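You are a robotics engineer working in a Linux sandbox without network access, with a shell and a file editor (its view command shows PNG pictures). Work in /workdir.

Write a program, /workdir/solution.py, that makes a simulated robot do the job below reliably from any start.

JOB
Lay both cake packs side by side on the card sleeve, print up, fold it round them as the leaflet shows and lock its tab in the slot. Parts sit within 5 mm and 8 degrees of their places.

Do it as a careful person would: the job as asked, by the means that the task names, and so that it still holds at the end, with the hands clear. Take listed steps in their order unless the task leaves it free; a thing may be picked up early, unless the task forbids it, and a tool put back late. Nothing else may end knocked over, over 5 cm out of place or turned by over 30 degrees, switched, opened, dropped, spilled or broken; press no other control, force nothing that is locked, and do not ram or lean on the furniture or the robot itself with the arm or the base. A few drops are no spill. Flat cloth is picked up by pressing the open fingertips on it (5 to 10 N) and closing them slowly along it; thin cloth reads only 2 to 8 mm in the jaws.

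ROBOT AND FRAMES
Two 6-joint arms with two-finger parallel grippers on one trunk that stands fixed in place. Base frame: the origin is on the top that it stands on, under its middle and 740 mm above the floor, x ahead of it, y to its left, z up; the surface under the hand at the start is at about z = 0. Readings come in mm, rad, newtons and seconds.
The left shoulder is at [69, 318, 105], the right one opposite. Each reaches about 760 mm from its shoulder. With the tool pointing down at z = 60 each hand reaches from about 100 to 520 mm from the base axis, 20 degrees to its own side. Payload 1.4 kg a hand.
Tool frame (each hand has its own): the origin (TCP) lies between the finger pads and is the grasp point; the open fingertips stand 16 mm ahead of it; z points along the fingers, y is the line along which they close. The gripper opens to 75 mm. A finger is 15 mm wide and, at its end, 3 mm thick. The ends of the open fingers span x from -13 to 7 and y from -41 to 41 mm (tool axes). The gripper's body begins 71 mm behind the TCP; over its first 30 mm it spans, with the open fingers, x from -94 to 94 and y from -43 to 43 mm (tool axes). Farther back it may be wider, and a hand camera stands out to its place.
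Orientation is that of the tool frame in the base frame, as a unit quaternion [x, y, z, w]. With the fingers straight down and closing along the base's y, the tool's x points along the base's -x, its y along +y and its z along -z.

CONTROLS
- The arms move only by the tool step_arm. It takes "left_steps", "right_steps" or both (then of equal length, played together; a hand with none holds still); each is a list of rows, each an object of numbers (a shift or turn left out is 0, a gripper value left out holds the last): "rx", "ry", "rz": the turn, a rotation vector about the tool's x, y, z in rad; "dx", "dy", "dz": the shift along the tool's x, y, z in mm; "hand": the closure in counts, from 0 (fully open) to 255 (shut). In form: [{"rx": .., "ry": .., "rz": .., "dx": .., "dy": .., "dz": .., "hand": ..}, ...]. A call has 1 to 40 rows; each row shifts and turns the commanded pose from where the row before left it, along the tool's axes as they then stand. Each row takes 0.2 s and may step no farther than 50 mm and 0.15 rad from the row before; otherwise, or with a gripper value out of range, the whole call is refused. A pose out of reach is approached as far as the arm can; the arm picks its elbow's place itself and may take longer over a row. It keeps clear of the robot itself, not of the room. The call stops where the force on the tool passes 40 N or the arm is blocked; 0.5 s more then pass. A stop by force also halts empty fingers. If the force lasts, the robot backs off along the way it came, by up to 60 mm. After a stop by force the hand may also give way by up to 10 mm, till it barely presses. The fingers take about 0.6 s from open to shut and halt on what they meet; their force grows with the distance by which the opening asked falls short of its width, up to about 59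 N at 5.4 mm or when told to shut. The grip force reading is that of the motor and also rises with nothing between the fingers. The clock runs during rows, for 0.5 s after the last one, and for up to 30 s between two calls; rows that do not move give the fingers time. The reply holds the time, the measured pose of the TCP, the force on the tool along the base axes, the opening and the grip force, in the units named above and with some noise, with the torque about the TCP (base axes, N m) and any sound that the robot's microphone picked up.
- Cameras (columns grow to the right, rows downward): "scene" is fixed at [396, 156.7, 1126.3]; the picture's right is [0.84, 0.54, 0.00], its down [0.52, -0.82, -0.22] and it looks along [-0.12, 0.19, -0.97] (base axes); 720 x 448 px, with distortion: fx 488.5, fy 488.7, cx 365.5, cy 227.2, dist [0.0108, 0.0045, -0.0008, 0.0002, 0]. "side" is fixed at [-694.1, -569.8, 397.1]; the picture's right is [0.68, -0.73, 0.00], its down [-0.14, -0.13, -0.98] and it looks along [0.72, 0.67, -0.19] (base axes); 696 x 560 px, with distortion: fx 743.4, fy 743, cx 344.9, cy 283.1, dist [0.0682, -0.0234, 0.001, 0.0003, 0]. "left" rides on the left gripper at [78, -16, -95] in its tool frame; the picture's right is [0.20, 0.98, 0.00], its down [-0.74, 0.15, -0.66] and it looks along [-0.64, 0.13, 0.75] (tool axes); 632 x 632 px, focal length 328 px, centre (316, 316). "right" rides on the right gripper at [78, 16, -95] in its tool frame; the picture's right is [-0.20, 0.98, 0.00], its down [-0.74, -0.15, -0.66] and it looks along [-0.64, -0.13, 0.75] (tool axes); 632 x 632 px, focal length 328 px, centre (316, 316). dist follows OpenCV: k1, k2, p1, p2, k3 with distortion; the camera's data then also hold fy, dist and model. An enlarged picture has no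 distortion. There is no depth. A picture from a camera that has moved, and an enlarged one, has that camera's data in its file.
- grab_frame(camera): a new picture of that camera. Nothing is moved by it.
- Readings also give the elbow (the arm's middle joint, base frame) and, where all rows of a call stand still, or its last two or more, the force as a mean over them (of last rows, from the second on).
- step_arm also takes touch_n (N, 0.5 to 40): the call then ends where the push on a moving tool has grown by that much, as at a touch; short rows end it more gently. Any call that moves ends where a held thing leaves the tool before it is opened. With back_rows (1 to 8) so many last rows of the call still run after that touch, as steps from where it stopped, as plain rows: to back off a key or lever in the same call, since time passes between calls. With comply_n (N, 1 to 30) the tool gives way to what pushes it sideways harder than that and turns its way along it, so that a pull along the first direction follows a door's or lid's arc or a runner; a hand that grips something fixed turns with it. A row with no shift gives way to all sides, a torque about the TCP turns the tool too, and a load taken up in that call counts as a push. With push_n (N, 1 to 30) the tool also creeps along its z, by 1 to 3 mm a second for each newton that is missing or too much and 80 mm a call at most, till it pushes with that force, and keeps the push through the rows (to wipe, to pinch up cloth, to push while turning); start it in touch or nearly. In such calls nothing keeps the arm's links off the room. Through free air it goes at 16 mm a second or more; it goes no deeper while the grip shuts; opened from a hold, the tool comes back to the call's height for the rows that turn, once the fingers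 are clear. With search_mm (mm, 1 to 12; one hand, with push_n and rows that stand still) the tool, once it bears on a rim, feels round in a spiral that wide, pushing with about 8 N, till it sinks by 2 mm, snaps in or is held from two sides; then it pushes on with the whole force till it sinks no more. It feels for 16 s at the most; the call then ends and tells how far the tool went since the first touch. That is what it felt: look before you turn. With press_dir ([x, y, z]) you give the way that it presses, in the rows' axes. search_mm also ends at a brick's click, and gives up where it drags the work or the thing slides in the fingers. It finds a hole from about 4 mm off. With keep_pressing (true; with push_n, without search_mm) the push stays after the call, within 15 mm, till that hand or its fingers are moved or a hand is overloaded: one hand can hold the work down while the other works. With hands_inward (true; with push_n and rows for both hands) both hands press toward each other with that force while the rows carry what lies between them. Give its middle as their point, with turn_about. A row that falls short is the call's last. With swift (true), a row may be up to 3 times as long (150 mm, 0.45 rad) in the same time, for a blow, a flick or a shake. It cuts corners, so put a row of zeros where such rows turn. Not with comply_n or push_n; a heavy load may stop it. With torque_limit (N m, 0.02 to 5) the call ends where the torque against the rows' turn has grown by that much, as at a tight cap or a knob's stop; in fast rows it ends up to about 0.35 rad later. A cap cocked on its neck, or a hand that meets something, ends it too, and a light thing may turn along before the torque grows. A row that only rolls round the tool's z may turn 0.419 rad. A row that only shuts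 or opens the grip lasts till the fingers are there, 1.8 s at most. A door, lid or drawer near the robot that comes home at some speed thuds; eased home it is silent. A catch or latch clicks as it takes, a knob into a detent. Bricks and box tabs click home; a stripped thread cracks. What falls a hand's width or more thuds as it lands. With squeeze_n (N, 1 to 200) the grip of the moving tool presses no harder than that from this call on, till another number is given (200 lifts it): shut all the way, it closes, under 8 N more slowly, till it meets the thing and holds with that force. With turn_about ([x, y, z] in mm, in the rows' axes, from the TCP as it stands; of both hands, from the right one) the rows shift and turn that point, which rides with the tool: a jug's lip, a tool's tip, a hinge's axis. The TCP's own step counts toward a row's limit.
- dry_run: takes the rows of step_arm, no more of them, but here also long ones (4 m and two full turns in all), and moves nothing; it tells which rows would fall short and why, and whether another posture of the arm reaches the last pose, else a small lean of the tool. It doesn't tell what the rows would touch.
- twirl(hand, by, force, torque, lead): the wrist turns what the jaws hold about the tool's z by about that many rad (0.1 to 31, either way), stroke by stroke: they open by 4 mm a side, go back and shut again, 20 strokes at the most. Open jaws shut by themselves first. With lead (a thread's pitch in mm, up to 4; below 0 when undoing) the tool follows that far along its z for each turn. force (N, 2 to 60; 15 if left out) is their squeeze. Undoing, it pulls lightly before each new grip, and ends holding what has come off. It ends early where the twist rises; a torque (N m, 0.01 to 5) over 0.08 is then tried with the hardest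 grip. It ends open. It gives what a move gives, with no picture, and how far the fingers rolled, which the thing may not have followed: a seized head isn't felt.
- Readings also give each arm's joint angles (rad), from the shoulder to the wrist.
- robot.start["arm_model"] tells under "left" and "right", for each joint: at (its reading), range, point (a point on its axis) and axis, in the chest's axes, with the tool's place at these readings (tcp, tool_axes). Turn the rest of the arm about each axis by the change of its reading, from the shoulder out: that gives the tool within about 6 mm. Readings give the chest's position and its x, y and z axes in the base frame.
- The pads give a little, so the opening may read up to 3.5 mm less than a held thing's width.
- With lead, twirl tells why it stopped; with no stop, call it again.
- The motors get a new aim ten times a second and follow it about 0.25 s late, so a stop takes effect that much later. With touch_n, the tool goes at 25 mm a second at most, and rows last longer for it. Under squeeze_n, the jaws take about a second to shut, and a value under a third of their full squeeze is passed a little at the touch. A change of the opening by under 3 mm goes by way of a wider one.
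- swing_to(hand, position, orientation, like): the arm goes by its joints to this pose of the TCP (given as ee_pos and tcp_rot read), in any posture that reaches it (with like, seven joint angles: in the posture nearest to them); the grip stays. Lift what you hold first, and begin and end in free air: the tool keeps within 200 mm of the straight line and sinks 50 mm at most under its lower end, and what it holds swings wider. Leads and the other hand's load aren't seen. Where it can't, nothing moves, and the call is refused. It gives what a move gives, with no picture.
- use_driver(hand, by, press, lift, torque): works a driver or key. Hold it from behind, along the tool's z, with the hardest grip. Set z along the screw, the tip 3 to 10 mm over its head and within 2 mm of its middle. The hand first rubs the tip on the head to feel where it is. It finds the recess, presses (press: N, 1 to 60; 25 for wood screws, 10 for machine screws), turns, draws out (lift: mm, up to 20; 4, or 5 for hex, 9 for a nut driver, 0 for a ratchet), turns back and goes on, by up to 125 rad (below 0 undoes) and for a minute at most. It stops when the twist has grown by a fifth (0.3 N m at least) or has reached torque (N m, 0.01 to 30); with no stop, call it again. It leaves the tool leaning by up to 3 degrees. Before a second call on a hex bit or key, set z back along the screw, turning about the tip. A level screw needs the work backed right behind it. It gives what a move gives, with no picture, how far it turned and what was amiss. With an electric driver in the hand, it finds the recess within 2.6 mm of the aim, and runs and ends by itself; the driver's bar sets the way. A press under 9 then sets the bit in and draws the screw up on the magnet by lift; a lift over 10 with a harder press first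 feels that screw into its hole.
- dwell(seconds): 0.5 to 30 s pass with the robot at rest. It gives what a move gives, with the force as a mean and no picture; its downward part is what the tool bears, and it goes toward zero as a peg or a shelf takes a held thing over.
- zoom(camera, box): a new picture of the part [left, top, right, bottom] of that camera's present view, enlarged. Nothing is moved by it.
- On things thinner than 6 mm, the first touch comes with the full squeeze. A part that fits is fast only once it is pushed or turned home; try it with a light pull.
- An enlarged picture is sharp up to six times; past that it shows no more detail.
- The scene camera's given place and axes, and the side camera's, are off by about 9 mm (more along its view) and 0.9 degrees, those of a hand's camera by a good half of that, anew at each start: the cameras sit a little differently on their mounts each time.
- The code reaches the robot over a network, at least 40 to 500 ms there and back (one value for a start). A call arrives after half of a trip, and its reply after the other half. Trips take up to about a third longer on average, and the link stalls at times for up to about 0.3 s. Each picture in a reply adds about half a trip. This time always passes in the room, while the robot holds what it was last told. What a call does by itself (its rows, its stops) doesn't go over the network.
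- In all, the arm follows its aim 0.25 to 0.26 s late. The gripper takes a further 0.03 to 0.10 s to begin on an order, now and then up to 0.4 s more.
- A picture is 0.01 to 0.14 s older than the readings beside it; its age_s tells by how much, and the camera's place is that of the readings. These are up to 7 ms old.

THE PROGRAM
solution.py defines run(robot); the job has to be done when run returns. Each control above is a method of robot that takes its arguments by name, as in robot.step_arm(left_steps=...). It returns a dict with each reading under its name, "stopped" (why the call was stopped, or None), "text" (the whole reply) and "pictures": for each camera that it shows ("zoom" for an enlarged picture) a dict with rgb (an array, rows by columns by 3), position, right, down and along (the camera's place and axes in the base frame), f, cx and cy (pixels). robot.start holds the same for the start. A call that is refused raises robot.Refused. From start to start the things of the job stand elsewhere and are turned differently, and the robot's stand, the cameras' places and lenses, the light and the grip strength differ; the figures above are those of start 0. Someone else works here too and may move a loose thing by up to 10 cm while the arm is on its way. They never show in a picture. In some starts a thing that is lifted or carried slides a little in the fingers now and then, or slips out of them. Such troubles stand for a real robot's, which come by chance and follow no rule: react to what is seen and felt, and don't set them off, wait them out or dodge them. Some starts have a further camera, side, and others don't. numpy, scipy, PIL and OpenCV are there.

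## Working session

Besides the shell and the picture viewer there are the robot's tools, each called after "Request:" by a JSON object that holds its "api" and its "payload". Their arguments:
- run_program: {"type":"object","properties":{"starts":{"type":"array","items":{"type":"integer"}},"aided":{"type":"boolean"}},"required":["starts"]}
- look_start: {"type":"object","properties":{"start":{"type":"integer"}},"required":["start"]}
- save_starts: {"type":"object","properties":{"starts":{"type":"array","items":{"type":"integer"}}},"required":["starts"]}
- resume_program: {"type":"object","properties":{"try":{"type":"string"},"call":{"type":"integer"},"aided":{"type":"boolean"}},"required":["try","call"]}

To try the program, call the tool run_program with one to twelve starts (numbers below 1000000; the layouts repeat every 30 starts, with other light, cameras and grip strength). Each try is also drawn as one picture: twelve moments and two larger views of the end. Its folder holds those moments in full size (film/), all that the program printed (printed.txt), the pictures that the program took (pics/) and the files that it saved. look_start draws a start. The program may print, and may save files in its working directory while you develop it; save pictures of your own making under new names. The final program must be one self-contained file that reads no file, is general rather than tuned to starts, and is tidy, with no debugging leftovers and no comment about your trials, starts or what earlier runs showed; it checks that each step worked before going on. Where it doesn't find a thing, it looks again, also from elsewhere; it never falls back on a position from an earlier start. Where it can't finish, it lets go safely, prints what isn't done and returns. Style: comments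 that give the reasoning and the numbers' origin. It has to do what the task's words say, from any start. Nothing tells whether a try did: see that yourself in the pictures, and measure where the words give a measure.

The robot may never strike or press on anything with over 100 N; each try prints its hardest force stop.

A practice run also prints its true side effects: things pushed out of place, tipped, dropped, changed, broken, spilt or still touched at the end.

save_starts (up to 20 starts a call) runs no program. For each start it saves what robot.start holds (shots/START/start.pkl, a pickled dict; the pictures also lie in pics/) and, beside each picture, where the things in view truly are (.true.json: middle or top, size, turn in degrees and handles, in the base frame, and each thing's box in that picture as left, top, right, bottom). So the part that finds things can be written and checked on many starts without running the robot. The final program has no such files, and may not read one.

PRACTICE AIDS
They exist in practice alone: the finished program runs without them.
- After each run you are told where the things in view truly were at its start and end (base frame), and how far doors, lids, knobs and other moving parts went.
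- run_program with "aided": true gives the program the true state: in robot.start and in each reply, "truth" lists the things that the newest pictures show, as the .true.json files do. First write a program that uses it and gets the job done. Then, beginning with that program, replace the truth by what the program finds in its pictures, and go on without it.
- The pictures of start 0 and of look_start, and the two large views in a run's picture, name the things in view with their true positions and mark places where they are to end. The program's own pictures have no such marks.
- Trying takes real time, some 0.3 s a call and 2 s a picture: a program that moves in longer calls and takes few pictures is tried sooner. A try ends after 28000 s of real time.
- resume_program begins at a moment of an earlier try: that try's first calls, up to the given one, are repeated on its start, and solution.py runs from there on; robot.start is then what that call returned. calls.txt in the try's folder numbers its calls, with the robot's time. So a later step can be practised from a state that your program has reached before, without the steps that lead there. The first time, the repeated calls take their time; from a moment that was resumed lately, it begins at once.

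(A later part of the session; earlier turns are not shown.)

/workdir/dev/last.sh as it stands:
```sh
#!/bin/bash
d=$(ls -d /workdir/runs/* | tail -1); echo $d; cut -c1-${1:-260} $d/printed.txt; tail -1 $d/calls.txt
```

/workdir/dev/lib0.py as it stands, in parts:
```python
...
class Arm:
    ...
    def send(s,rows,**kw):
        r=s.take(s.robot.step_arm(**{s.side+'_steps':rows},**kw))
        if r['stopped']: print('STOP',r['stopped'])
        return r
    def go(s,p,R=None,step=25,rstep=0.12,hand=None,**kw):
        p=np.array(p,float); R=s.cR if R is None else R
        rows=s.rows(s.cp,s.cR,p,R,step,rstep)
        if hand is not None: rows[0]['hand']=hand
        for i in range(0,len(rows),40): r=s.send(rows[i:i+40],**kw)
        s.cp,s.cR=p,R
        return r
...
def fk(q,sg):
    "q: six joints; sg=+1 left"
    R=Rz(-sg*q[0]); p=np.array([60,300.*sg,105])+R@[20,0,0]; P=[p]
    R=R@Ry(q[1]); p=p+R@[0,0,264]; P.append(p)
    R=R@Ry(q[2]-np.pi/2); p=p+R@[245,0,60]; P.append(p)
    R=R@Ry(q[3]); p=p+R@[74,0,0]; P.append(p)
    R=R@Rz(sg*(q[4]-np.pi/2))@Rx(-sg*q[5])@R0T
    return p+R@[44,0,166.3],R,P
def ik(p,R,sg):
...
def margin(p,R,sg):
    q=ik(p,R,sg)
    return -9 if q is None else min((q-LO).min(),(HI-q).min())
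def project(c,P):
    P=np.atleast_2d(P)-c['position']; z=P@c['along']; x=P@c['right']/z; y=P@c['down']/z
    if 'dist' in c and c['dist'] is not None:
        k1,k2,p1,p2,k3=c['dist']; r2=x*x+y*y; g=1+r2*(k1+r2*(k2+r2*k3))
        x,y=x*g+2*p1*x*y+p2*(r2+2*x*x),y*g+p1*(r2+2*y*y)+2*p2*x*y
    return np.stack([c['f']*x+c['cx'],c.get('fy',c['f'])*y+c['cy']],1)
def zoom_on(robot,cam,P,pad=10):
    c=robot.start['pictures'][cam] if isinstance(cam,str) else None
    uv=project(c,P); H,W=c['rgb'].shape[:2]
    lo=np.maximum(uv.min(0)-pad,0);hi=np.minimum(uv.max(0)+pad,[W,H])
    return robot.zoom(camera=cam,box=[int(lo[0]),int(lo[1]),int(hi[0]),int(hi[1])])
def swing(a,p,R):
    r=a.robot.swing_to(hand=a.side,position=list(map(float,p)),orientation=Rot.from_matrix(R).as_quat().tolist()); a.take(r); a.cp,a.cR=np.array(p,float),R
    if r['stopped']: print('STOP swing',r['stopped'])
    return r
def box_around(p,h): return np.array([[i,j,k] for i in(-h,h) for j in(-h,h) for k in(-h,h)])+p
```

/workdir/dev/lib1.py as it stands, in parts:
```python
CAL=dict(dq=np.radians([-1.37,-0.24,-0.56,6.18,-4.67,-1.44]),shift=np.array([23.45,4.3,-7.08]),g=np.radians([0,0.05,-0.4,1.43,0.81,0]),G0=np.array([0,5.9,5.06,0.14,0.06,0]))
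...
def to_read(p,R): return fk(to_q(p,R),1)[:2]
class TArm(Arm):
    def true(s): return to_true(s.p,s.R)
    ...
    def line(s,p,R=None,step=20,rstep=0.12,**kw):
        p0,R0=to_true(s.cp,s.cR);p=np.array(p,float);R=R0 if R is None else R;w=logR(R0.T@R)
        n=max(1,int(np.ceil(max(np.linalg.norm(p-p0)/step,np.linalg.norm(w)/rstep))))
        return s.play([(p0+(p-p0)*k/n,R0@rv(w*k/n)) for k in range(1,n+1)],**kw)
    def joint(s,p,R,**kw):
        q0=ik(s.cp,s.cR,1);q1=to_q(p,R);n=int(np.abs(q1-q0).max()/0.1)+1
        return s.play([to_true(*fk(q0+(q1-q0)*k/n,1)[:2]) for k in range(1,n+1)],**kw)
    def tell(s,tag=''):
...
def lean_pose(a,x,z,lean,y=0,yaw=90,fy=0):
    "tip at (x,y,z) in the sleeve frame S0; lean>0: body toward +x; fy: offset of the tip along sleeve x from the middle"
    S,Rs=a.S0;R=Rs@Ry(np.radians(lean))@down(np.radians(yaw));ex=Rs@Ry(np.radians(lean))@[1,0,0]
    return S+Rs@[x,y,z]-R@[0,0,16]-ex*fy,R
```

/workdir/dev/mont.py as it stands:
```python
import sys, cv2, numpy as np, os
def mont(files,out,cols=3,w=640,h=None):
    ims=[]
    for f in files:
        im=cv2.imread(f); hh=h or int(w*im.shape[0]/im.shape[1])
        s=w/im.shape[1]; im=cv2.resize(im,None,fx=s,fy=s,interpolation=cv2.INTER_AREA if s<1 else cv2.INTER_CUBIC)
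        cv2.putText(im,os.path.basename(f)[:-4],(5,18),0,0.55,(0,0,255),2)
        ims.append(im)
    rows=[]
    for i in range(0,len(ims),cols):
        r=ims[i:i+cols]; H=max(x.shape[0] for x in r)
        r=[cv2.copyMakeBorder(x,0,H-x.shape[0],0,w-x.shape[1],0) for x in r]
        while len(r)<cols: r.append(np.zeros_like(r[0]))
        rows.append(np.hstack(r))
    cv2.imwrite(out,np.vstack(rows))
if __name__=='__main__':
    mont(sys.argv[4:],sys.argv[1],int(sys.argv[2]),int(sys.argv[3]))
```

```bash
/workdir/dev/last.sh
```

```text
/workdir/runs/014_start29
 t 110.6 w 0.0 lag [-0.1 -0.5  0.1] sleeve [305.0, 367.0, 1.0] -122.0 t0 tip [ 0.5 -2.4 96.4] F [ 0.2 -0.1  0.2] top=-0.1 tab=20.0 sid=0.1 P[31, -4, 22]90/0 P[-24, 0, 22]90/0 []
90 [np.float64(0.29), np.float64(0.35), np.float64(0.55)]
-90 [np.float64(0.16), np.float64(-0.75), np.float64(-0.04)]
over t 116.4 w 0.0 lag [-1.4 -3.3 -0.3] sleeve [305.0, 367.0, 1.0] -122.0 t0 tip [283.7   0.6  59.7] F [-2.1 -0.2 -0.2] top=-0.1 tab=20.0 sid=0.1 P[31, -4, 22]90/0 P[-24, 0, 22]90/0 []
down t 118.5 w 0.0 lag [-1.4 -5.7  1.9] sleeve [305.0, 367.0, 1.0] -122.0 t0 tip [285.6   2.    4.8] F [-1.  -0.4  1.1] top=-0.1 tab=20.0 sid=0.1 P[31, -4, 22]90/0 P[-24, 0, 22]90/0 []
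(255, 3, 40) t 120.7 w 0.0 lag [-0.7 -5.4  0.5] sleeve [305.0, 367.0, 1.0] -122.0 t0 tip [260.    2.4   3.6] F [ 3.2  1.1 -0.1] top=-0.1 tab=20.0 sid=0.1 P[31, -4, 22]90/0 P[-24, 0, 22]90/0 []
(240, 4, 40) t 122.0 w 0.0 lag [-2.  -5.5  0.6] sleeve [307.0, 369.0, 1.0] -122.0 t0 tip [248.5   0.8   4.7] F [ 1.9  2.1 -0.1] top=-0.0 tab=20.7 sid=0.0 P[31, -5, 22]90/0 P[-24, 0, 22]90/0 []
(225, 8, 40) t 123.3 w 0.0 lag [-3.  -5.2 -0.3] sleeve [314.0, 381.0, 1.0] -122.0 t0 tip [247.7   0.1   7.8] F [0.7 1.1 0.6] top=0.8 tab=21.2 sid=0.3 P[32, -5, 22]90/0 P[-23, 1, 22]90/0 []
(200, 25, 40) t 125.0 w 0.0 lag [-0.4 -6.3 -1.1] sleeve [326.0, 400.0, 1.0] -121.0 t0 tip [244.7  -1.5  23.9] F [ 1.8  0.1 -0.5] top=3.1 tab=23.0 sid=2.9 P[32, -4, 22]89/0 P[-23, 1, 22]90/0 []
(180, 45, 40) t 126.6 w 0.0 lag [-0.6 -7.1 -1.2] sleeve [334.0, 411.0, 1.0] -121.0 t0 tip [239.1  -2.1  43.7] F [1.5 0.9 0.4] top=6.3 tab=24.7 sid=6.1 P[31, -5, 22]90/0 P[-23, 0, 22]90/0 []
(160, 62, 40) t 128.3 w 0.0 lag [-1.4 -7.1 -1.1] sleeve [341.0, 423.0, 1.0] -121.0 t0 tip [233.3  -2.4  60.9] F [1.  0.3 0.2] top=9.0 tab=26.3 sid=8.9 P[32, -4, 22]89/0 P[-23, 1, 22]90/0 []
(135, 80, 35) t 130.2 w 0.0 lag [-2.4 -4.1 -0.3] sleeve [351.0, 439.0, 1.0] -122.0 t0 tip [224.7  -0.7  80.2] F [ 0.7  0.1 -0.2] top=11.7 tab=27.6 sid=12.5 P[32, -4, 22]90/0 P[-23, 1, 22]90/0 []
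(110, 92, 30) t 131.8 w 0.0 lag [-1.2 -3.7 -0.9] sleeve [362.0, 455.0, 1.0] -122.0 t0 tip [218.2  -0.8  91.4] F [1.7 1.5 0.2] top=13.6 tab=29.0 sid=14.7 P[31, -4, 22]90/0 P[-24, 0, 22]90/0 []
(85, 100, 25) t 133.5 w 0.0 lag [-1.8 -2.3 -2.5] sleeve [374.0, 474.0, 1.0] -122.0 t0 tip [215.   -2.3  97.8] F [0.8 0.8 0. ] top=13.8 tab=28.9 sid=16.7 P[31, -4, 22]90/0 P[-23, 1, 22]90/0 []
(60, 102, 20) t 135.2 w 0.0 lag [-2.2 -3.4 -0.3] sleeve [387.0, 493.0, 1.0] -122.0 t0 tip [214.1  -3.1 102.1] F [ 0.7  0.4 -1.5] top=13.8 tab=29.1 sid=18.0 P[32, -5, 22]90/0 P[-22, 0, 22]90/0 []
(35, 100, 15) t 136.9 w 0.0 lag [-2.5 -3.2 -0. ] sleeve [402.0, 516.0, 1.0] -122.0 t0 tip [216.8  -4.1 100.3] F [ 0.4 -0.9  0. ] top=13.2 tab=29.1 sid=17.8 P[32, -5, 22]90/0 P[-22, 0, 22]90/0 []
(10, 92, 10) t 138.6 w 0.0 lag [-2.1 -4.5 -0.1] sleeve [419.0, 541.0, 1.0] -122.0 t0 tip [222.9  -4.2  92.3] F [ 0.2 -0.6 -1. ] top=11.3 tab=28.7 sid=16.2 P[31, -5, 22]90/0 P[-23, 1, 22]90/0 []
(-10, 78, 5) t 140.3 w 0.0 lag [-4.  -3.3 -0.2] sleeve [435.0, 565.0, 1.0] -123.0 t0 tip [232.   -3.   78.1] F [ 0.1 -0.8 -0.8] top=8.8 tab=28.5 sid=13.2 P[32, -5, 22]90/0 P[-23, 1, 22]90/0 []
(-25, 60, 0) t 142.1 w 0.0 lag [-3.3 -4.7 -0.6] sleeve [448.0, 584.0, 1.0] -123.0 t0 tip [240.6  -2.6  59.7] F [ 1.6  0.1 -0.8] top=5.8 tab=27.5 sid=9.7 P[32, -5, 22]90/0 P[-23, 1, 22]90/0 []
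(-30, 45, 0) t 143.3 w 0.0 lag [-3.  -3.4  1. ] sleeve [454.0, 593.0, 1.0] -123.0 t0 tip [245.2  -3.1  46.3] F [ 0.4 -0.2  0.5] top=3.9 tab=26.8 sid=7.1 P[32, -5, 22]90/0 P[-23, 1, 22]90/0 []
(-25, 60, 0) t 145.6 w 0.0 lag [-1.8 -2.4 -4.2] sleeve [454.0, 593.0, 1.0] -123.0 t0 tip [248.7  -2.6  55.9] F [-0.7  0.  -0.3] top=-0.5 tab=20.8 sid=2.9 P[32, -5, 22]90/0 P[-23, 1, 22]90/0 []
(-10, 78, 5) t 147.5 w 0.0 lag [-0.7 -3.2 -2.7] sleeve [454.0, 593.0, 1.0] -123.0 t0 tip [263.8  -1.   75.5] F [-0.7  0.  -0.5] top=-0.5 tab=20.8 sid=2.9 P[32, -5, 22]90/0 P[-23, 1, 22]90/0 []
(10, 92, 10) t 149.1 w 0.0 lag [ 0.7 -3.  -1.3] sleeve [454.0, 593.0, 1.0] -123.0 t0 tip [283.    0.5  90.9] F [-0.3  0.8 -0.3] top=-0.5 tab=20.8 sid=2.9 P[32, -5, 22]90/0 P[-23, 1, 22]90/0 []
(60, 102, 20) t 151.4 w 0.0 lag [ 1.8 -4.3  0.1] sleeve [454.0, 593.0, 1.0] -123.0 t0 tip [333.    2.9 102.3] F [ 0.3 -0.4  0.5] top=-0.5 tab=20.8 sid=2.9 P[32, -5, 22]90/0 P[-23, 1, 22]90/0 []
(120, 110, 30) t 153.9 w 0.0 lag [ 0.5 -2.9 -0.6] sleeve [454.0, 593.0, 1.0] -123.0 t0 tip [392.7   2.3 109.4] F [0.9 1.6 0.6] top=-0.5 tab=20.8 sid=2.9 P[32, -5, 22]90/0 P[-23, 1, 22]90/0 []
99 154.3 s grab_frame
```

```bash
cd /workdir; cat >> dev/lib1.py <<'EOF'
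def chain(t1,t2,t3,d=28):
    "point d along the tab wall from its hinge, and the wall's angle"
    p=np.array([60.5,1.]);A=0
    for L,t in ((43.6,t1),(106.9,t2),(d,t3)):
        A+=t;p=p+L*np.array([np.cos(np.radians(A)),np.sin(np.radians(A))])
    return p[0],p[1],90-A
EOF
cat > dev/e8.py <<'EOF'
def run(robot):
    a=TArm(robot,'left');a.send([{'hand':175},{},{},{}],squeeze_n=200);a.tell();a.S0=a.S
    yaw=90;w=a.w
    a.line(*lean_pose(a,100,100,0,yaw=np.degrees(np.arctan2(*(a.S[1].T@-a.true()[1][:,0])[1::-1]))))
    a.joint(*lean_pose(a,275,60,50,fy=w/2));a.tell('over')
    a.line(*lean_pose(a,270,4,50,fy=w/2),step=10);a.tell('down')
    a.line(*lean_pose(a,234,4,50,fy=w/2),step=10);a.tell('in');robot.grab_frame(camera='left')
    a.send([{'hand':255},{},{}],squeeze_n=25);a.tell('pinch');robot.grab_frame(camera='left')
    for t in [(5,5,30),(15,12,30),(25,12,30),(35,12,30),(45,12,30),(55,12,30),(65,12,30),(75,12,30),(85,12,30),(90,20,30),(90,30,30),(90,40,30)]:
        P=lean_pose(a,*chain(*t));print(round(margin(*to_read(*P),1),2),end=' ')
        a.line(*P,step=8);a.tell(t)
        if t[0]==55: robot.grab_frame(camera='side')
    robot.grab_frame(camera='left');robot.grab_frame(camera='side')
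    a.send([{'hand':0},{},{}],squeeze_n=200);a.tell('open')
    a.go(a.cp-a.cR[:,2]*50);a.tell('back');a.send([{}]*10);a.tell('wait')
    robot.grab_frame(camera='side')
EOF
cat dev/lib0.py dev/lib1.py dev/e8.py > solution.py
```

```text
(no output)
```

Request:
{"api": "resume_program", "payload": {"try": "013_start29", "call": 71, "aided": true}}

```text
start 29: the program ran to its end; ended at 150 s after 27 calls; force stops 0; side effects: none; picture: runs/015_start29/film.png
truly, at the start (base frame, mm): card sleeve middle [228.0, 286.0, 1.0], turned -135.0 degrees; cake pack middle [390.0, 533.0, 20.0], turned 119.0 degrees; cake pack middle [517.0, 381.0, 20.0], turned 135.0 degrees; twin pack leaflet middle [391.0, 76.0, 133.0], turned -137.0 degrees; card sleeve side wall middle [170.0, 228.0, 1.0], turned to -0.0 degrees (shut 90.0, open 0.0)
truly, at the end (base frame, mm): card sleeve middle [349.0, 400.0, 1.0], turned -117.0 degrees; cake pack middle [325.0, 374.0, 22.0], turned -23.0 degrees; cake pack middle [355.0, 420.0, 22.0], turned 155.0 degrees; card sleeve tab wall middle [252.0, 213.0, 75.0], turned to 23.1 degrees (shut 90.0, open 0.0); card sleeve top panel middle [280.0, 267.0, 33.0], turned to 20.6 degrees (shut 90.0, open 0.0); card sleeve side wall middle [311.0, 327.0, 4.0], turned to 8.1 degrees (shut 90.0, open 0.0); twin pack leaflet middle [396.0, 72.0, 133.0], turned -135.0 degrees
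truly, parts that move: card sleeve side wall turns from 90 (shut) to 0 (open) degrees: -0 at the start, -0 to 32.2 on the way, 8.1 at the end; card sleeve top panel turns from 90 (shut) to 0 (open) degrees: -0.1 at the start, -0.1 to 52.1 on the way, 20.6 at the end; card sleeve tab wall turns from 90 (shut) to 0 (open) degrees: 20 at the start, 20 to 45.4 on the way, 23.1 at the end
-0.87] [281.52 329.39 187.69]
LIMIT [-0.26  0.24  1.43  1.84  1.28 -0.9 ] [284.97 334.92 187.02]
LIMIT [-0.29  0.28  1.39  1.87  1.27 -0.94] [288.41 340.45 186.35]
LIMIT [-0.31  0.33  1.36  1.91  1.26 -0.97] [291.86 345.97 185.68]
(85, 12, 30) t 139.3 w 1.4 lag [ -6.8 -69.2 -18.9] sleeve [348.0, 398.0, 5.0] -115.0 t5 tip [138.6 -18.8 146. ] F [ 1.1 -0.6 -0.2] top=41.6 tab=36.7 sid=23.8 P[34, -11, 25]94/5 P[-21, -4, 25]91/5 []
-0.56 LIMIT [-0.33  0.38  1.33  1.94  1.25 -1.01] [295.56 351.85 183.16]
LIMIT [-0.36  0.43  1.29  1.97  1.24 -1.05] [299.21 357.71 180.71]
LIMIT [-0.38  0.48  1.25  2.01  1.24 -1.08] [302.87 363.57 178.25]
LIMIT [-0.4   0.54  1.21  2.05  1.23 -1.12] [306.52 369.42 175.79]
LIMIT [-0.42  0.59  1.16  2.09  1.22 -1.15] [310.18 375.28 173.34]
(90, 20, 30) t 140.5 w 1.4 lag [-17.6 -95.2  -6.3] sleeve [349.0, 399.0, 5.0] -115.0 t5 tip [137.6 -18.1 144.7] F [-0.2  0.2  0.4] top=45.7 tab=36.4 sid=20.9 P[35, -10, 25]94/5 P[-21, -4, 25]91/5 []
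-0.7 LIMIT [-0.43  0.64  1.13  2.13  1.22 -1.18] [313.02 379.81 169.74]
LIMIT [-0.44  0.69  1.1   2.16  1.21 -1.21] [315.84 384.32 166.22]
LIMIT [-0.46  0.74  1.06  2.2   1.21 -1.24] [318.65 388.83 162.7 ]
LIMIT [-0.47  0.79  1.02  2.24  1.21 -1.27] [321.46 393.34 159.18]
(90, 30, 30) t 141.7 w 1.4 lag [ -24.4 -108.7    7. ] sleeve [350.0, 399.0, 5.0] -115.0 t6 tip [135.3 -19.1 143.3] F [-0.   0.5  0.6] top=49.5 tab=36.1 sid=18.2 P[35, -11, 25]95/5 P[-21, -5, 26]92/5 []
-0.84 LIMIT [-0.48  0.84  0.99  2.27  1.2  -1.29] [323.93 397.27 154.72]
LIMIT [-0.49  0.89  0.95  2.3   1.2  -1.32] [326.37 401.19 150.32]
LIMIT [-0.49  0.95  0.91  2.34  1.2  -1.34] [328.82 405.11 145.93]
LIMIT [-0.5   1.    0.87  2.38  1.2  -1.37] [331.26 409.03 141.54]
(90, 40, 30) t 142.9 w 1.4 lag [ -30.1 -121.    23.4] sleeve [350.0, 400.0, 5.0] -115.0 t6 tip [134.7 -18.1 142.3] F [0.9 1.4 0.8] top=52.1 tab=36.3 sid=16.1 P[35, -11, 25]95/5 P[-21, -5, 26]92/5 []
open t 145.8 w 74.5 lag [ -29.7 -120.6   23. ] sleeve [349.0, 400.0, 1.0] -117.0 t0 tip [134.3 -12.3 141.9] F [ 0.4  0.2 -0.6] top=20.6 tab=23.1 sid=8.1 P[34, -10, 22]94/0 P[-21, -4, 22]92/0 []
back t 146.8 w 74.5 lag [ -57.3 -156.6    2.1] sleeve [349.0, 400.0, 1.0] -117.0 t0 tip [134.3 -12.2 141.9] F [ 0.1 -0.9  0.4] top=20.6 tab=23.1 sid=8.1 P[34, -10, 22]94/0 P[-21, -4, 22]92/0 []
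wait t 149.7 w 74.5 lag [ -57.3 -156.6    2.1] sleeve [349.0, 400.0, 1.0] -117.0 t0 tip [134.3 -12.2 141.9] F [ 0.2 -0.2 -0.8] top=20.6 tab=23.1 sid=8.1 P[34, -10, 22]94/0 P[-21, -4, 22]92/0 []
```

```bash
/workdir/dev/last.sh
```

```text
/workdir/runs/015_start29
 t 110.6 w 23.8 lag [-0.1 -0.5  0.1] sleeve [305.0, 367.0, 1.0] -122.0 t0 tip [ 0.5 -2.4 96.4] F [ 0.3 -0.1  0.2] top=-0.1 tab=20.0 sid=0.1 P[31, -4, 22]90/0 P[-24, 0, 22]90/0 []
LIMIT [1.29 0.33 1.83 1.54 2.1  0.91] [175.47 147.01  87.18]
LIMIT [1.37 0.38 1.81 1.56 2.14 1.01] [166.41 138.25  83.39]
LIMIT [1.45 0.42 1.8  1.58 2.17 1.1 ] [156.84 129.82  79.35]
over t 116.4 w 23.8 lag [22.2 15.4  6.6] sleeve [305.0, 367.0, 1.0] -122.0 t0 tip [247.2   7.2  73.8] F [-0.9 -0.8 -0.1] top=-0.1 tab=20.0 sid=0.1 P[31, -4, 22]90/0 P[-24, 0, 22]90/0 []
LIMIT [1.45 0.43 1.82 1.55 2.17 1.1 ] [157.29 130.48  69.99]
down t 118.5 w 23.8 lag [14.1 13.4 10.5] sleeve [305.0, 367.0, 1.0] -122.0 t0 tip [248.1   1.8  22.2] F [-1.8 -0.8  0.2] top=-0.1 tab=20.0 sid=0.1 P[31, -4, 22]90/0 P[-24, 0, 22]90/0 ['the left forearm leant on something, up to 6 N']
in t 120.2 w 23.8 lag [11.2 11.8  3.5] sleeve [315.0, 382.0, 1.0] -122.0 t0 tip [233.3  -0.2  15.2] F [-1.4 -1.8  0.1] top=0.7 tab=22.3 sid=0.1 P[32, -5, 22]90/0 P[-23, 1, 22]90/0 []
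pinch t 123.5 w 1.4 lag [11.4 17.4  8.6] sleeve [321.0, 381.0, 2.0] -124.0 t1 tip [230.8  -0.4  20.7] F [-0.1 -1.   1.1] top=-0.1 tab=45.4 sid=0.1 P[31, -7, 23]91/1 P[-22, -3, 23]91/1 []
0.13 (5, 5, 30) t 125.7 w 1.4 lag [16.2 17.8  3.1] sleeve [321.0, 377.0, 1.0] -124.0 t0 tip [228.7   1.   43. ] F [ 0.1 -0.1 -0.1] top=4.7 tab=36.1 sid=5.2 P[32, -6, 22]91/0 P[-21, -2, 22]91/0 []
0.16 (15, 12, 30) t 127.9 w 1.4 lag [21.3 21.2 -0.6] sleeve [323.0, 379.0, 2.0] -122.0 t1 tip [210.4  -4.6  83.3] F [0.6 0.4 0.5] top=11.9 tab=38.3 sid=13.3 P[32, -7, 23]90/1 P[-22, -3, 23]91/1 []
0.16 (25, 12, 30) t 129.9 w 1.4 lag [23.7 21.7 -3.5] sleeve [325.0, 380.0, 2.0] -121.0 t2 tip [194.8  -6.1 106.6] F [ 0.8  0.1 -0.3] top=15.1 tab=39.0 sid=20.0 P[32, -8, 23]91/2 P[-21, -3, 23]91/2 []
0.15 (35, 12, 30) t 131.7 w 1.4 lag [23.5 22.4 -6.6] sleeve [327.0, 382.0, 3.0] -119.0 t3 tip [175.9 -11.1 126.8] F [ 0.7 -1.4 -1.8] top=18.5 tab=38.8 sid=26.6 P[32, -8, 23]91/3 P[-22, -4, 24]91/3 []
0.11 (45, 12, 30) t 133.6 w 1.4 lag [21.8 23.3 -8.8] sleeve [328.0, 385.0, 3.0] -118.0 t3 tip [153.1 -11.7 143.7] F [ 1.1 -1.1 -0.7] top=24.6 tab=37.1 sid=32.2 P[32, -8, 24]91/3 P[-22, -4, 24]91/3 []
0.03 (55, 12, 30) t 135.5 w 1.4 lag [ 28.6  17.1 -17.3] sleeve [346.0, 397.0, 4.0] -116.0 t5 tip [142.7 -16.2 147.9] F [ 0.9 -1.  -0.5] top=32.1 tab=37.9 sid=30.3 P[34, -10, 25]94/4 P[-22, -4, 25]91/5 []
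-0.09 LIMIT [ 0.2  -0.17  1.75  1.53  1.51 -0.37] [243.78 269.   180.37]
LIMIT [ 0.14 -0.14  1.73  1.55  1.48 -0.42] [247.15 274.4  181.97]
LIMIT [ 0.1  -0.12  1.71  1.57  1.45 -0.47] [250.52 279.79 183.56]
LIMIT [ 0.05 -0.09  1.68  1.6   1.43 -0.52] [253.88 285.19 185.16]
LIMIT [ 0.01 -0.06  1.65  1.62  1.4  -0.57] [257.25 290.58 186.75]
(65, 12, 30) t 137.1 w 1.4 lag [ 16.9 -13.9 -22.6] sleeve [347.0, 397.0, 4.0] -116.0 t5 tip [140.9 -16.  147.9] F [ 0.8 -0.3  1. ] top=34.6 tab=37.3 sid=28.8 P[33, -9, 25]94/4 P[-22, -4, 25]91/5 []
-0.22 LIMIT [-0.04 -0.02  1.63  1.65  1.38 -0.62] [260.74 296.13 187.2 ]
LIMIT [-0.07  0.01  1.6   1.67  1.36 -0.67] [264.2  301.68 187.67]
LIMIT [-0.11  0.05  1.57  1.7   1.35 -0.71] [267.66 307.22 188.14]
LIMIT [-0.15  0.08  1.55  1.73  1.33 -0.75] [271.12 312.77 188.6 ]
LIMIT [-0.18  0.12  1.51  1.76  1.32 -0.79] [274.58 318.32 189.07]
(75, 12, 30) t 138.2 w 1.4 lag [  4.8 -42.6 -22.6] sleeve [348.0, 398.0, 5.0] -115.0 t5 tip [140.1 -19.1 147.5] F [ 0.2 -0.   0.8] top=37.2 tab=36.6 sid=27.2 P[35, -10, 25]93/5 P[-21, -4, 25]91/5 []
-0.37 LIMIT [-0.21  0.16  1.49  1.79  1.3  -0.83] [278.07 323.86 188.36]
LIMIT [-0.24  0.2   1.46  1.81  1.29 -0.87] [281.52 329.39 187.69]
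LIMIT [-0.26  0.24  1.43  1.84  1.28 -0.9 ] [284.97 334.92 187.02]
LIMIT [-0.29  0.28  1.39  1.87  1.27 -0.94] [288.41 340.45 186.35]
LIMIT [-0.31  0.33  1.36  1.91  1.26 -0.97] [291.86 345.97 185.68]
(85, 12, 30) t 139.3 w 1.4 lag [ -6.8 -69.2 -18.9] sleeve [348.0, 398.0, 5.0] -115.0 t5 tip [138.6 -18.8 146. ] F [ 1.1 -0.6 -0.2] top=41.6 tab=36.7 sid=23.8 P[34, -11, 25]94/5 P[-21, -4, 25]91/5 []
-0.56 LIMIT [-0.33  0.38  1.33  1.94  1.25 -1.01] [295.56 351.85 183.16]
LIMIT [-0.36  0.43  1.29  1.97  1.24 -1.05] [299.21 357.71 180.71]
LIMIT [-0.38  0.48  1.25  2.01  1.24 -1.08] [302.87 363.57 178.25]
LIMIT [-0.4   0.54  1.21  2.05  1.23 -1.12] [306.52 369.42 175.79]
LIMIT [-0.42  0.59  1.16  2.09  1.22 -1.15] [310.18 375.28 173.34]
(90, 20, 30) t 140.5 w 1.4 lag [-17.6 -95.2  -6.3] sleeve [349.0, 399.0, 5.0] -115.0 t5 tip [137.6 -18.1 144.7] F [-0.2  0.2  0.4] top=45.7 tab=36.4 sid=20.9 P[35, -10, 25]94/5 P[-21, -4, 25]91/5 []
-0.7 LIMIT [-0.43  0.64  1.13  2.13  1.22 -1.18] [313.02 379.81 169.74]
LIMIT [-0.44  0.69  1.1   2.16  1.21 -1.21] [315.84 384.32 166.22]
LIMIT [-0.46  0.74  1.06  2.2   1.21 -1.24] [318.65 388.83 162.7 ]
LIMIT [-0.47  0.79  1.02  2.24  1.21 -1.27] [321.46 393.34 159.18]
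(90, 30, 30) t 141.7 w 1.4 lag [ -24.4 -108.7    7. ] sleeve [350.0, 399.0, 5.0] -115.0 t6 tip [135.3 -19.1 143.3] F [-0.   0.5  0.6] top=49.5 tab=36.1 sid=18.2 P[35, -11, 25]95/5 P[-21, -5, 26]92/5 []
-0.84 LIMIT [-0.48  0.84  0.99  2.27  1.2  -1.29] [323.93 397.27 154.72]
LIMIT [-0.49  0.89  0.95  2.3   1.2  -1.32] [326.37 401.19 150.32]
LIMIT [-0.49  0.95  0.91  2.34  1.2  -1.34] [328.82 405.11 145.93]
LIMIT [-0.5   1.    0.87  2.38  1.2  -1.37] [331.26 409.03 141.54]
(90, 40, 30) t 142.9 w 1.4 lag [ -30.1 -121.    23.4] sleeve [350.0, 400.0, 5.0] -115.0 t6 tip [134.7 -18.1 142.3] F [0.9 1.4 0.8] top=52.1 tab=36.3 sid=16.1 P[35, -11, 25]95/5 P[-21, -5, 26]92/5 []
open t 145.8 w 74.5 lag [ -29.7 -120.6   23. ] sleeve [349.0, 400.0, 1.0] -117.0 t0 tip [134.3 -12.3 141.9] F [ 0.4  0.2 -0.6] top=20.6 tab=23.1 sid=8.1 P[34, -10, 22]94/0 P[-21, -4, 22]92/0 []
back t 146.8 w 74.5 lag [ -57.3 -156.6    2.1] sleeve [349.0, 400.0, 1.0] -117.0 t0 tip [134.3 -12.2 141.9] F [ 0.1 -0.9  0.4] top=20.6 tab=23.1 sid=8.1 P[34, -10, 22]94/0 P[-21, -4, 22]92/0 []
wait t 149.7 w 74.5 lag [ -57.3 -156.6    2.1] sleeve [349.0, 400.0, 1.0] -117.0 t0 tip [134.3 -12.2 141.9] F [ 0.2 -0.2 -0.8] top=20.6 tab=23.1 sid=8.1 P[34, -10, 22]94/0 P[-21, -4, 22]92/0 []
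98 150.0 s grab_frame
```

```bash
cd /workdir; ls runs/015_start29/pics runs/004_start6/pics | head -40; python dev/mont.py view/a.jpg 3 620 runs/015_start29/pics/*_side.png runs/015_start29/pics/0[0-9][1-9]_left.png runs/015_start29/film/03*.png
```

```text
runs/004_start6/pics:
000_left.json
000_left.png
000_right.json
000_right.png
000_scene.json
000_scene.png
000_side.json
000_side.png
001_zoom.json
001_zoom.png
002_zoom.json
002_zoom.png
003_zoom.json
003_zoom.png
004_zoom.json
004_zoom.png
005_zoom.json
005_zoom.png
006_zoom.json
006_zoom.png

runs/015_start29/pics:
092_scene.json
092_scene.png
099_left.json
099_left.png
102_left.json
102_left.png
110_side.json
110_side.png
118_left.json
118_left.png
119_side.json
119_side.png
124_side.json
124_side.png
```

View /workdir/view/a.jpg

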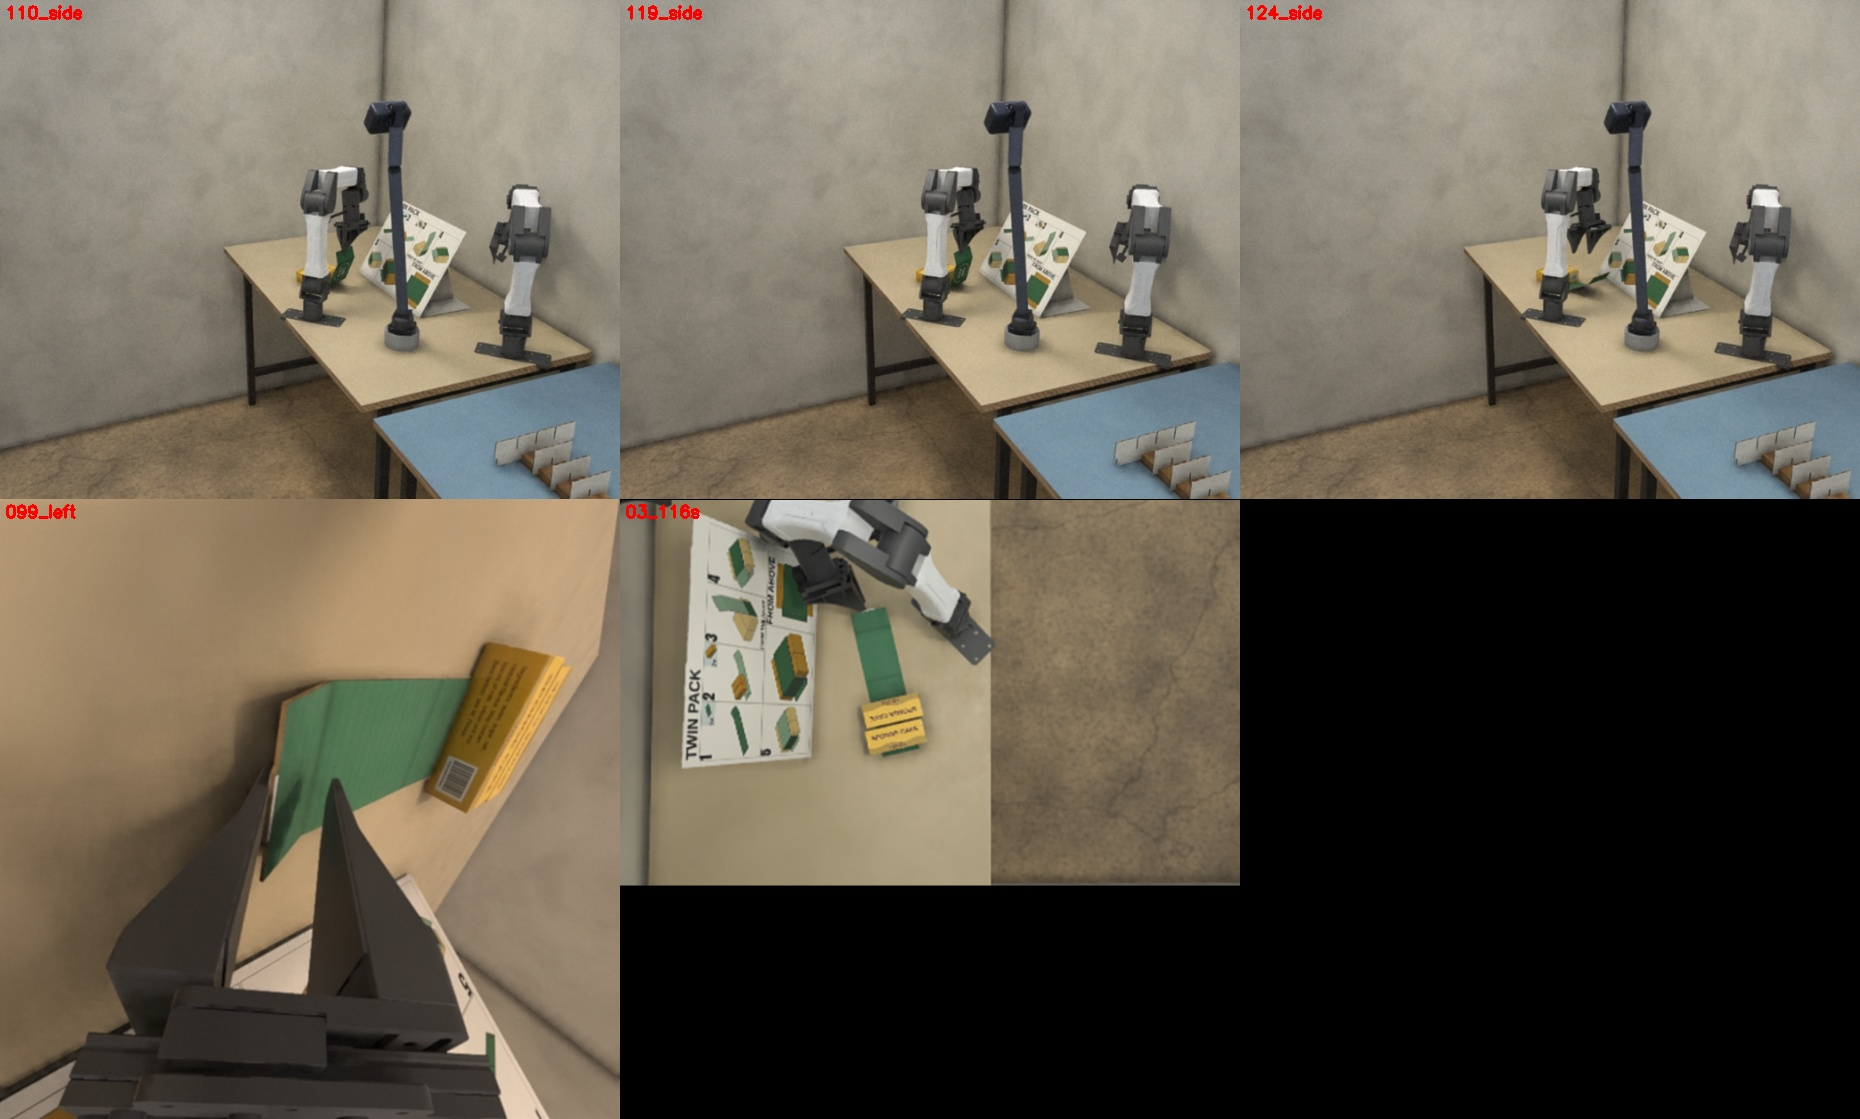

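```bash
cd /workdir; cat > dev/e9.py <<'EOF'
def run(robot):
    a=TArm(robot,'left');log=[]
    def shot():
        q=np.delete(a.q,2);p,R,P=fk(q,1)
        for cam in ('scene','side'):
            z=zoom_on(robot,cam,np.vstack([box_around(p,40),box_around(P[2],70),box_around(P[3],70),box_around(P[1],50)]),5)
            log.append((q,z['pictures']['zoom']))
    for q in ([-0.8,0.1,1.5,1.0,1.57,0],[-2.0,0.3,1.5,0.3,1.57,0],[0.0,0.,1.3,0.8,2.4,0.8]):
        q=np.array(q);q0=ik(a.cp,a.cR,1);n=int(np.abs(q-q0).max()/0.1)+1
        for k in range(1,n+1,1):
            pass
        p,R,_=fk(q,1);swing(a,p,R);shot()
    pickle.dump(log,open('log.pkl','wb'))
EOF
cat dev/lib0.py dev/lib1.py dev/e9.py > solution.py
```

```text
(no output)
```

Request:
{"api": "run_program", "payload": {"starts": [29], "aided": true}}

```text
start 29: the program ran to its end; ended at 9 s after 9 calls; force stops 0; side effects: none; picture: runs/016_start29/film.png
truly, at the start (base frame, mm): card sleeve middle [228.0, 286.0, 1.0], turned -135.0 degrees; cake pack middle [390.0, 533.0, 20.0], turned 119.0 degrees; cake pack middle [517.0, 381.0, 20.0], turned 135.0 degrees; twin pack leaflet middle [391.0, 76.0, 133.0], turned -137.0 degrees; card sleeve side wall middle [170.0, 228.0, 1.0], turned to -0.0 degrees (shut 90.0, open 0.0)
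truly, at the end (base frame, mm): card sleeve middle [228.0, 286.0, 1.0], turned -135.0 degrees; cake pack middle [390.0, 533.0, 20.0], turned 119.0 degrees; cake pack middle [517.0, 381.0, 20.0], turned 135.0 degrees; twin pack leaflet middle [391.0, 76.0, 133.0], turned -137.0 degrees
truly, parts that move: card sleeve side wall turns from 90 (shut) to 0 (open) degrees: -0 at the start, -0 to -0 on the way, -0 at the end
```

```bash
cd /workdir; cat > dev/ov_arm.py <<'EOF'
import sys,glob;sys.path.insert(0,'dev')
exec(open('dev/lib0.py').read());exec(open('dev/lib1.py').read())
log=pickle.load(open(sorted(glob.glob('runs/*/log.pkl'))[-1],'rb'))
fs=[]
for i,(q,c) in enumerate(log):
    im=cv2.resize(c['rgb'][...,::-1].copy(),None,fx=1.5,fy=1.5)
    p,R,P=fk(q+CAL['dq'],1);P=[x+CAL['shift']*0 for x in P]+[P[3]+R[:,2]*166.3,p]
    uv=project(c,np.array(P))*1.5
    for k,(u,X) in enumerate(zip(uv,P)):
        r=c['f']*1.5*40/((X-c['position'])@c['along'])
        cv2.circle(im,tuple(u.astype(int)),int(r),(0,0,255),1);cv2.circle(im,tuple(u.astype(int)),2,(0,255,255),-1)
    cv2.polylines(im,[uv.astype(np.int32)],False,(0,255,0),1)
    cv2.imwrite(f'view/t{i}.png',im);fs.append(f'view/t{i}.png')
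import os;os.system('python dev/mont.py view/a.jpg 2 900 '+' '.join(fs))
EOF
python dev/ov_arm.py
```

```text
(no output)
```

View /workdir/view/a.jpg

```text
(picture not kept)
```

```bash
cd /workdir; cat > dev/kin.py <<'EOF'
import numpy as np
from scipy.spatial.transform import Rotation
rad = np.radians
def turn(axis, angle):
    """Rotation matrices about a base axis (0, 1, 2) for any array of angles."""
    angle = np.asarray(angle, float)
    c, s = np.cos(angle), np.sin(angle)
    R = np.zeros(angle.shape + (3, 3))
    i, j = (axis + 1) % 3, (axis + 2) % 3
    R[..., axis, axis] = 1
    R[..., i, i] = R[..., j, j] = c
    R[..., i, j], R[..., j, i] = -s, s
    return R
def apply(R, v):
    return np.einsum('...ij,...j->...i', R, np.asarray(v, float))
Q_LOW = np.array([-2.583, -1.536, 0.035, -1.536, 0.035, -2.059])
Q_HIGH = np.array([3.019, 2.059, 3.054, 1.536, 3.107, 2.059])
WRIST_TO_TOOL = np.array([[0, 0, 1.], [0, 1, 0], [-1, 0, 0]])
TCP = np.array([44, 0, 166.3])
def links(q, side):
    q = np.asarray(q, float)
    R = turn(2, -side * q[..., 0])
    p = np.array([60, 300. * side, 105]) + apply(R, [20, 0, 0])
    out = []
    for angle, step in ((q[..., 1], [0, 0, 264]), (q[..., 2] - np.pi / 2, [245, 0, 60]), (q[..., 3], [74, 0, 0])):
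        R = R @ turn(1, angle)
        out.append((p, R))
        p = p + apply(R, step)
    R = R @ turn(2, side * (q[..., 4] - np.pi / 2)) @ turn(0, -side * q[..., 5]) @ WRIST_TO_TOOL
    return out + [(p + apply(R, TCP), R)]
def joints_for(p, R, side):
    W = p - apply(R, TCP) - [60, 300 * side, 105]
    swing = np.arctan2(W[..., 1], W[..., 0])
    R = turn(2, -swing) @ R
    z = R[..., 2]
    yaw = np.arcsin(np.clip(z[..., 1], -1, 1))
    pitch = (np.arctan2(-z[..., 2], z[..., 0]) + 1.5) % (2 * np.pi) - 1.5
    M = np.swapaxes(turn(1, pitch) @ turn(2, yaw), -1, -2) @ R @ WRIST_TO_TOOL.T
    roll = np.arctan2(M[..., 2, 1], M[..., 1, 1])
    r = np.hypot(W[..., 0], W[..., 1]) - 20 - 74 * np.cos(pitch)
    h = W[..., 2] + 74 * np.sin(pitch)
    upper, fore, d = 264, np.hypot(245, 60), np.hypot(r, h)
    with np.errstate(invalid='ignore'):
        q2 = np.arctan2(r, h) - np.arccos((upper**2 + d**2 - fore**2) / (2 * upper * d))
        q3 = np.pi - np.arccos((upper**2 + fore**2 - d**2) / (2 * upper * fore)) + np.arctan2(60, 245)
    return np.stack([-side * swing, q2, q3, pitch - q2 - q3 + np.pi / 2, np.pi / 2 + side * yaw, -side * roll], -1)
def slack(q):
    return np.nan_to_num(np.minimum(q - Q_LOW, Q_HIGH - q).min(-1), nan=-9)
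ARM_BALLS = [np.array([[0, 0, z, 38] for z in (90, 150, 210)] + [[0, 0, 264, 58]], float),
             np.array([[x, 0, 58, 40] for x in (30, 80, 130, 180)] + [[245, 0, 60, 46]], float),
             np.array([[74, 0, 30, 40], [74, 0, 65, 40], [74, 0, 0, 36]], float)]
def hand_balls(width, side):
    b = [[-44, 0, -135, 34], [-44, 0, -100, 34], [78, -16 * side, -105, 20], [35, -8 * side, -112, 12]]
    for s in (-1, 1):
        w = width / 2
        b += [[x, s * (w + y), z, r] for x, y, z, r in ((-4, 1.5, 14.5, 1.5), (5, 1.5, 14.5, 1.5), (-17, 3.5, -1, 3.5), (3, 3.5, -1, 3.5), (-44, 6, -30, 6), (0, 8, -25, 8), (-84, 8, -48, 8), (-4, 14, -52, 14), (-44, 14, -56, 14), (-80, 14, -60, 14))]
        b += [[x, s * 31, -68, 12] for x in (-80, -44, -5)]
    return np.array(b, float)
def balls(q, side, width):
    out, radii = [], []
    for (p, R), b in zip(links(q, side), ARM_BALLS + [hand_balls(width, side)]):
        out.append(p[..., None, :] + b[:, :3] @ np.swapaxes(R, -1, -2))
        radii.append(b[:, 3])
    return np.concatenate(out, -2), np.concatenate(radii)
def leaflet_gap(P, leaf):
    """leaf: x, y, yaw of its box"""
    L = (P - [leaf[0], leaf[1], 0]) @ turn(2, leaf[2])
    front = -L[..., 1]
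    side = np.abs(L[..., 0]) - 210
    face = (front - 96) * 0.891 + L[..., 2] * 0.454
    back = -front - 97
    top = L[..., 2] - 265
    plane = np.maximum(np.maximum(face, back), top)
    return np.where((plane > 0) & (side > 0), np.hypot(plane, side), np.maximum(plane, side))
EOF
cat > dev/p1.py <<'EOF'
import sys,json,glob;sys.path.insert(0,'dev')
from kin import *
np.set_printoptions(precision=2,suppress=True,linewidth=170)
def chain(t1,t2,t3,d=26):
    p=np.array([60.5,1.]);A=0
    for L,t in ((43.6,t1),(106.9,t2),(d,t3)):
        A+=t;p=p+L*np.array([np.cos(rad(A)),np.sin(rad(A))])
    return p[0],p[1],A
def pose(x,z,al,psi,cam,fy=0,y=0):
    "cam: +1 camera toward +y; psi>0: fingers point toward the side away from the camera"
    t=np.array([np.cos(rad(al)),0,np.sin(rad(al))]);n=np.array([t[2],0,-t[0]])
    zt=-t;xt=np.array([0,cam,0.]);R=np.stack([xt,np.cross(zt,xt),zt],1)@turn(1,-rad(psi))
    return np.array([x,y,z])-R[:,2]*16-n*fy,R
def moves(psi,cam,amax):
    P=[pose(275,3,42,psi,cam,12),pose(234,3,42,psi,cam,12)];W=[24,24]
    for al in np.arange(50,amax+1,15):
        t=(al-20)/3;P.append(pose(*chain(t,t,t+20),psi,cam));W.append(0)
    P+=[pose(-20,90,120,psi,cam),pose(-65,46,100,psi,cam),pose(-47,20,115,psi,cam,-37)];W+=[0,0,75]
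    return np.array([p for p,R in P]),np.array([R for p,R in P]),W
if __name__=='__main__':
  for amax in (125,140,155,170):
    for psi in (-30,-15,0,15,30,45):
        best=[]
        for cam in (1,):
            p,R,W=moves(psi,cam,amax)
            low=min((lambda B:((pp+B[:,:3]@RR.T)[:,2]-B[:,3]).min())(hand_balls(w,1)[[i for i in range(30) if i not in(4,5,6,7,17,18,19,20)]]) for pp,RR,w in zip(p,R,W))
            rr,yy=np.meshgrid(np.arange(120,500,10),np.arange(-180,180,5),indexing='ij')
            Rs=turn(2,rad(yy))[:,:,None];S=np.stack([60+rr,300+0*rr,0*rr],-1)[:,:,None]
            q=joints_for(S+apply(Rs,p),Rs@R,1);m=slack(q).min(-1)
            i=np.unravel_index(m.argmax(),m.shape);ok=m>0.1
            print(amax,psi,'low',round(low,1),'best',round(m.max(),2),'r',rr[i],'yaw',yy[i],'n',ok.sum(),(rr[ok].min(),rr[ok].max(),yy[ok].min(),yy[ok].max()) if ok.any() else '')
EOF
python dev/p1.py | sed 's/np.int64//g'
```

```text
125 -30 low -4.1 best -0.0 r 140 yaw -100 n 0 
125 -15 low 13.9 best -0.18 r 170 yaw 120 n 0 
125 0 low 16.5 best -0.05 r 220 yaw 120 n 0 
125 15 low 15.6 best 0.14 r 300 yaw 115 n 13 ((230), (330), (115), (120))
125 30 low 12.8 best 0.49 r 360 yaw 110 n 171 ((180), (490), (100), (135))
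125 45 low 8.5 best 0.62 r 490 yaw 115 n 321 ((160), (490), (85), (140))
140 -30 low -4.1 best -0.13 r 150 yaw -80 n 0 
140 -15 low 13.9 best -0.25 r 120 yaw 110 n 0 
140 0 low 16.5 best -0.18 r 200 yaw 110 n 0 
140 15 low 15.6 best 0.06 r 310 yaw 110 n 0 
140 30 low 12.8 best 0.48 r 450 yaw 105 n 121 ((210), (490), (100), (120))
140 45 low 8.5 best 0.58 r 490 yaw 110 n 272 ((180), (490), (85), (130))
155 -30 low -4.1 best -0.34 r 160 yaw -80 n 0 
155 -15 low 13.9 best -0.35 r 120 yaw 100 n 0 
155 0 low 16.5 best -0.28 r 150 yaw 100 n 0 
155 15 low 15.6 best -0.13 r 280 yaw 105 n 0 
155 30 low 12.8 best 0.35 r 490 yaw 105 n 64 ((240), (490), (100), (110))
155 45 low 8.5 best 0.5 r 490 yaw 95 n 205 ((190), (490), (85), (120))
170 -30 low -4.1 best -0.34 r 160 yaw -80 n 0 
170 -15 low 13.9 best -0.42 r 140 yaw -70 n 0 
170 0 low 16.5 best -0.39 r 120 yaw 90 n 0 
170 15 low 15.6 best -0.31 r 180 yaw 90 n 0 
170 30 low 12.8 best 0.14 r 330 yaw 100 n 16 ((330), (480), (100), (100))
170 45 low 8.5 best 0.47 r 460 yaw 90 n 122 ((210), (490), (85), (115))
```

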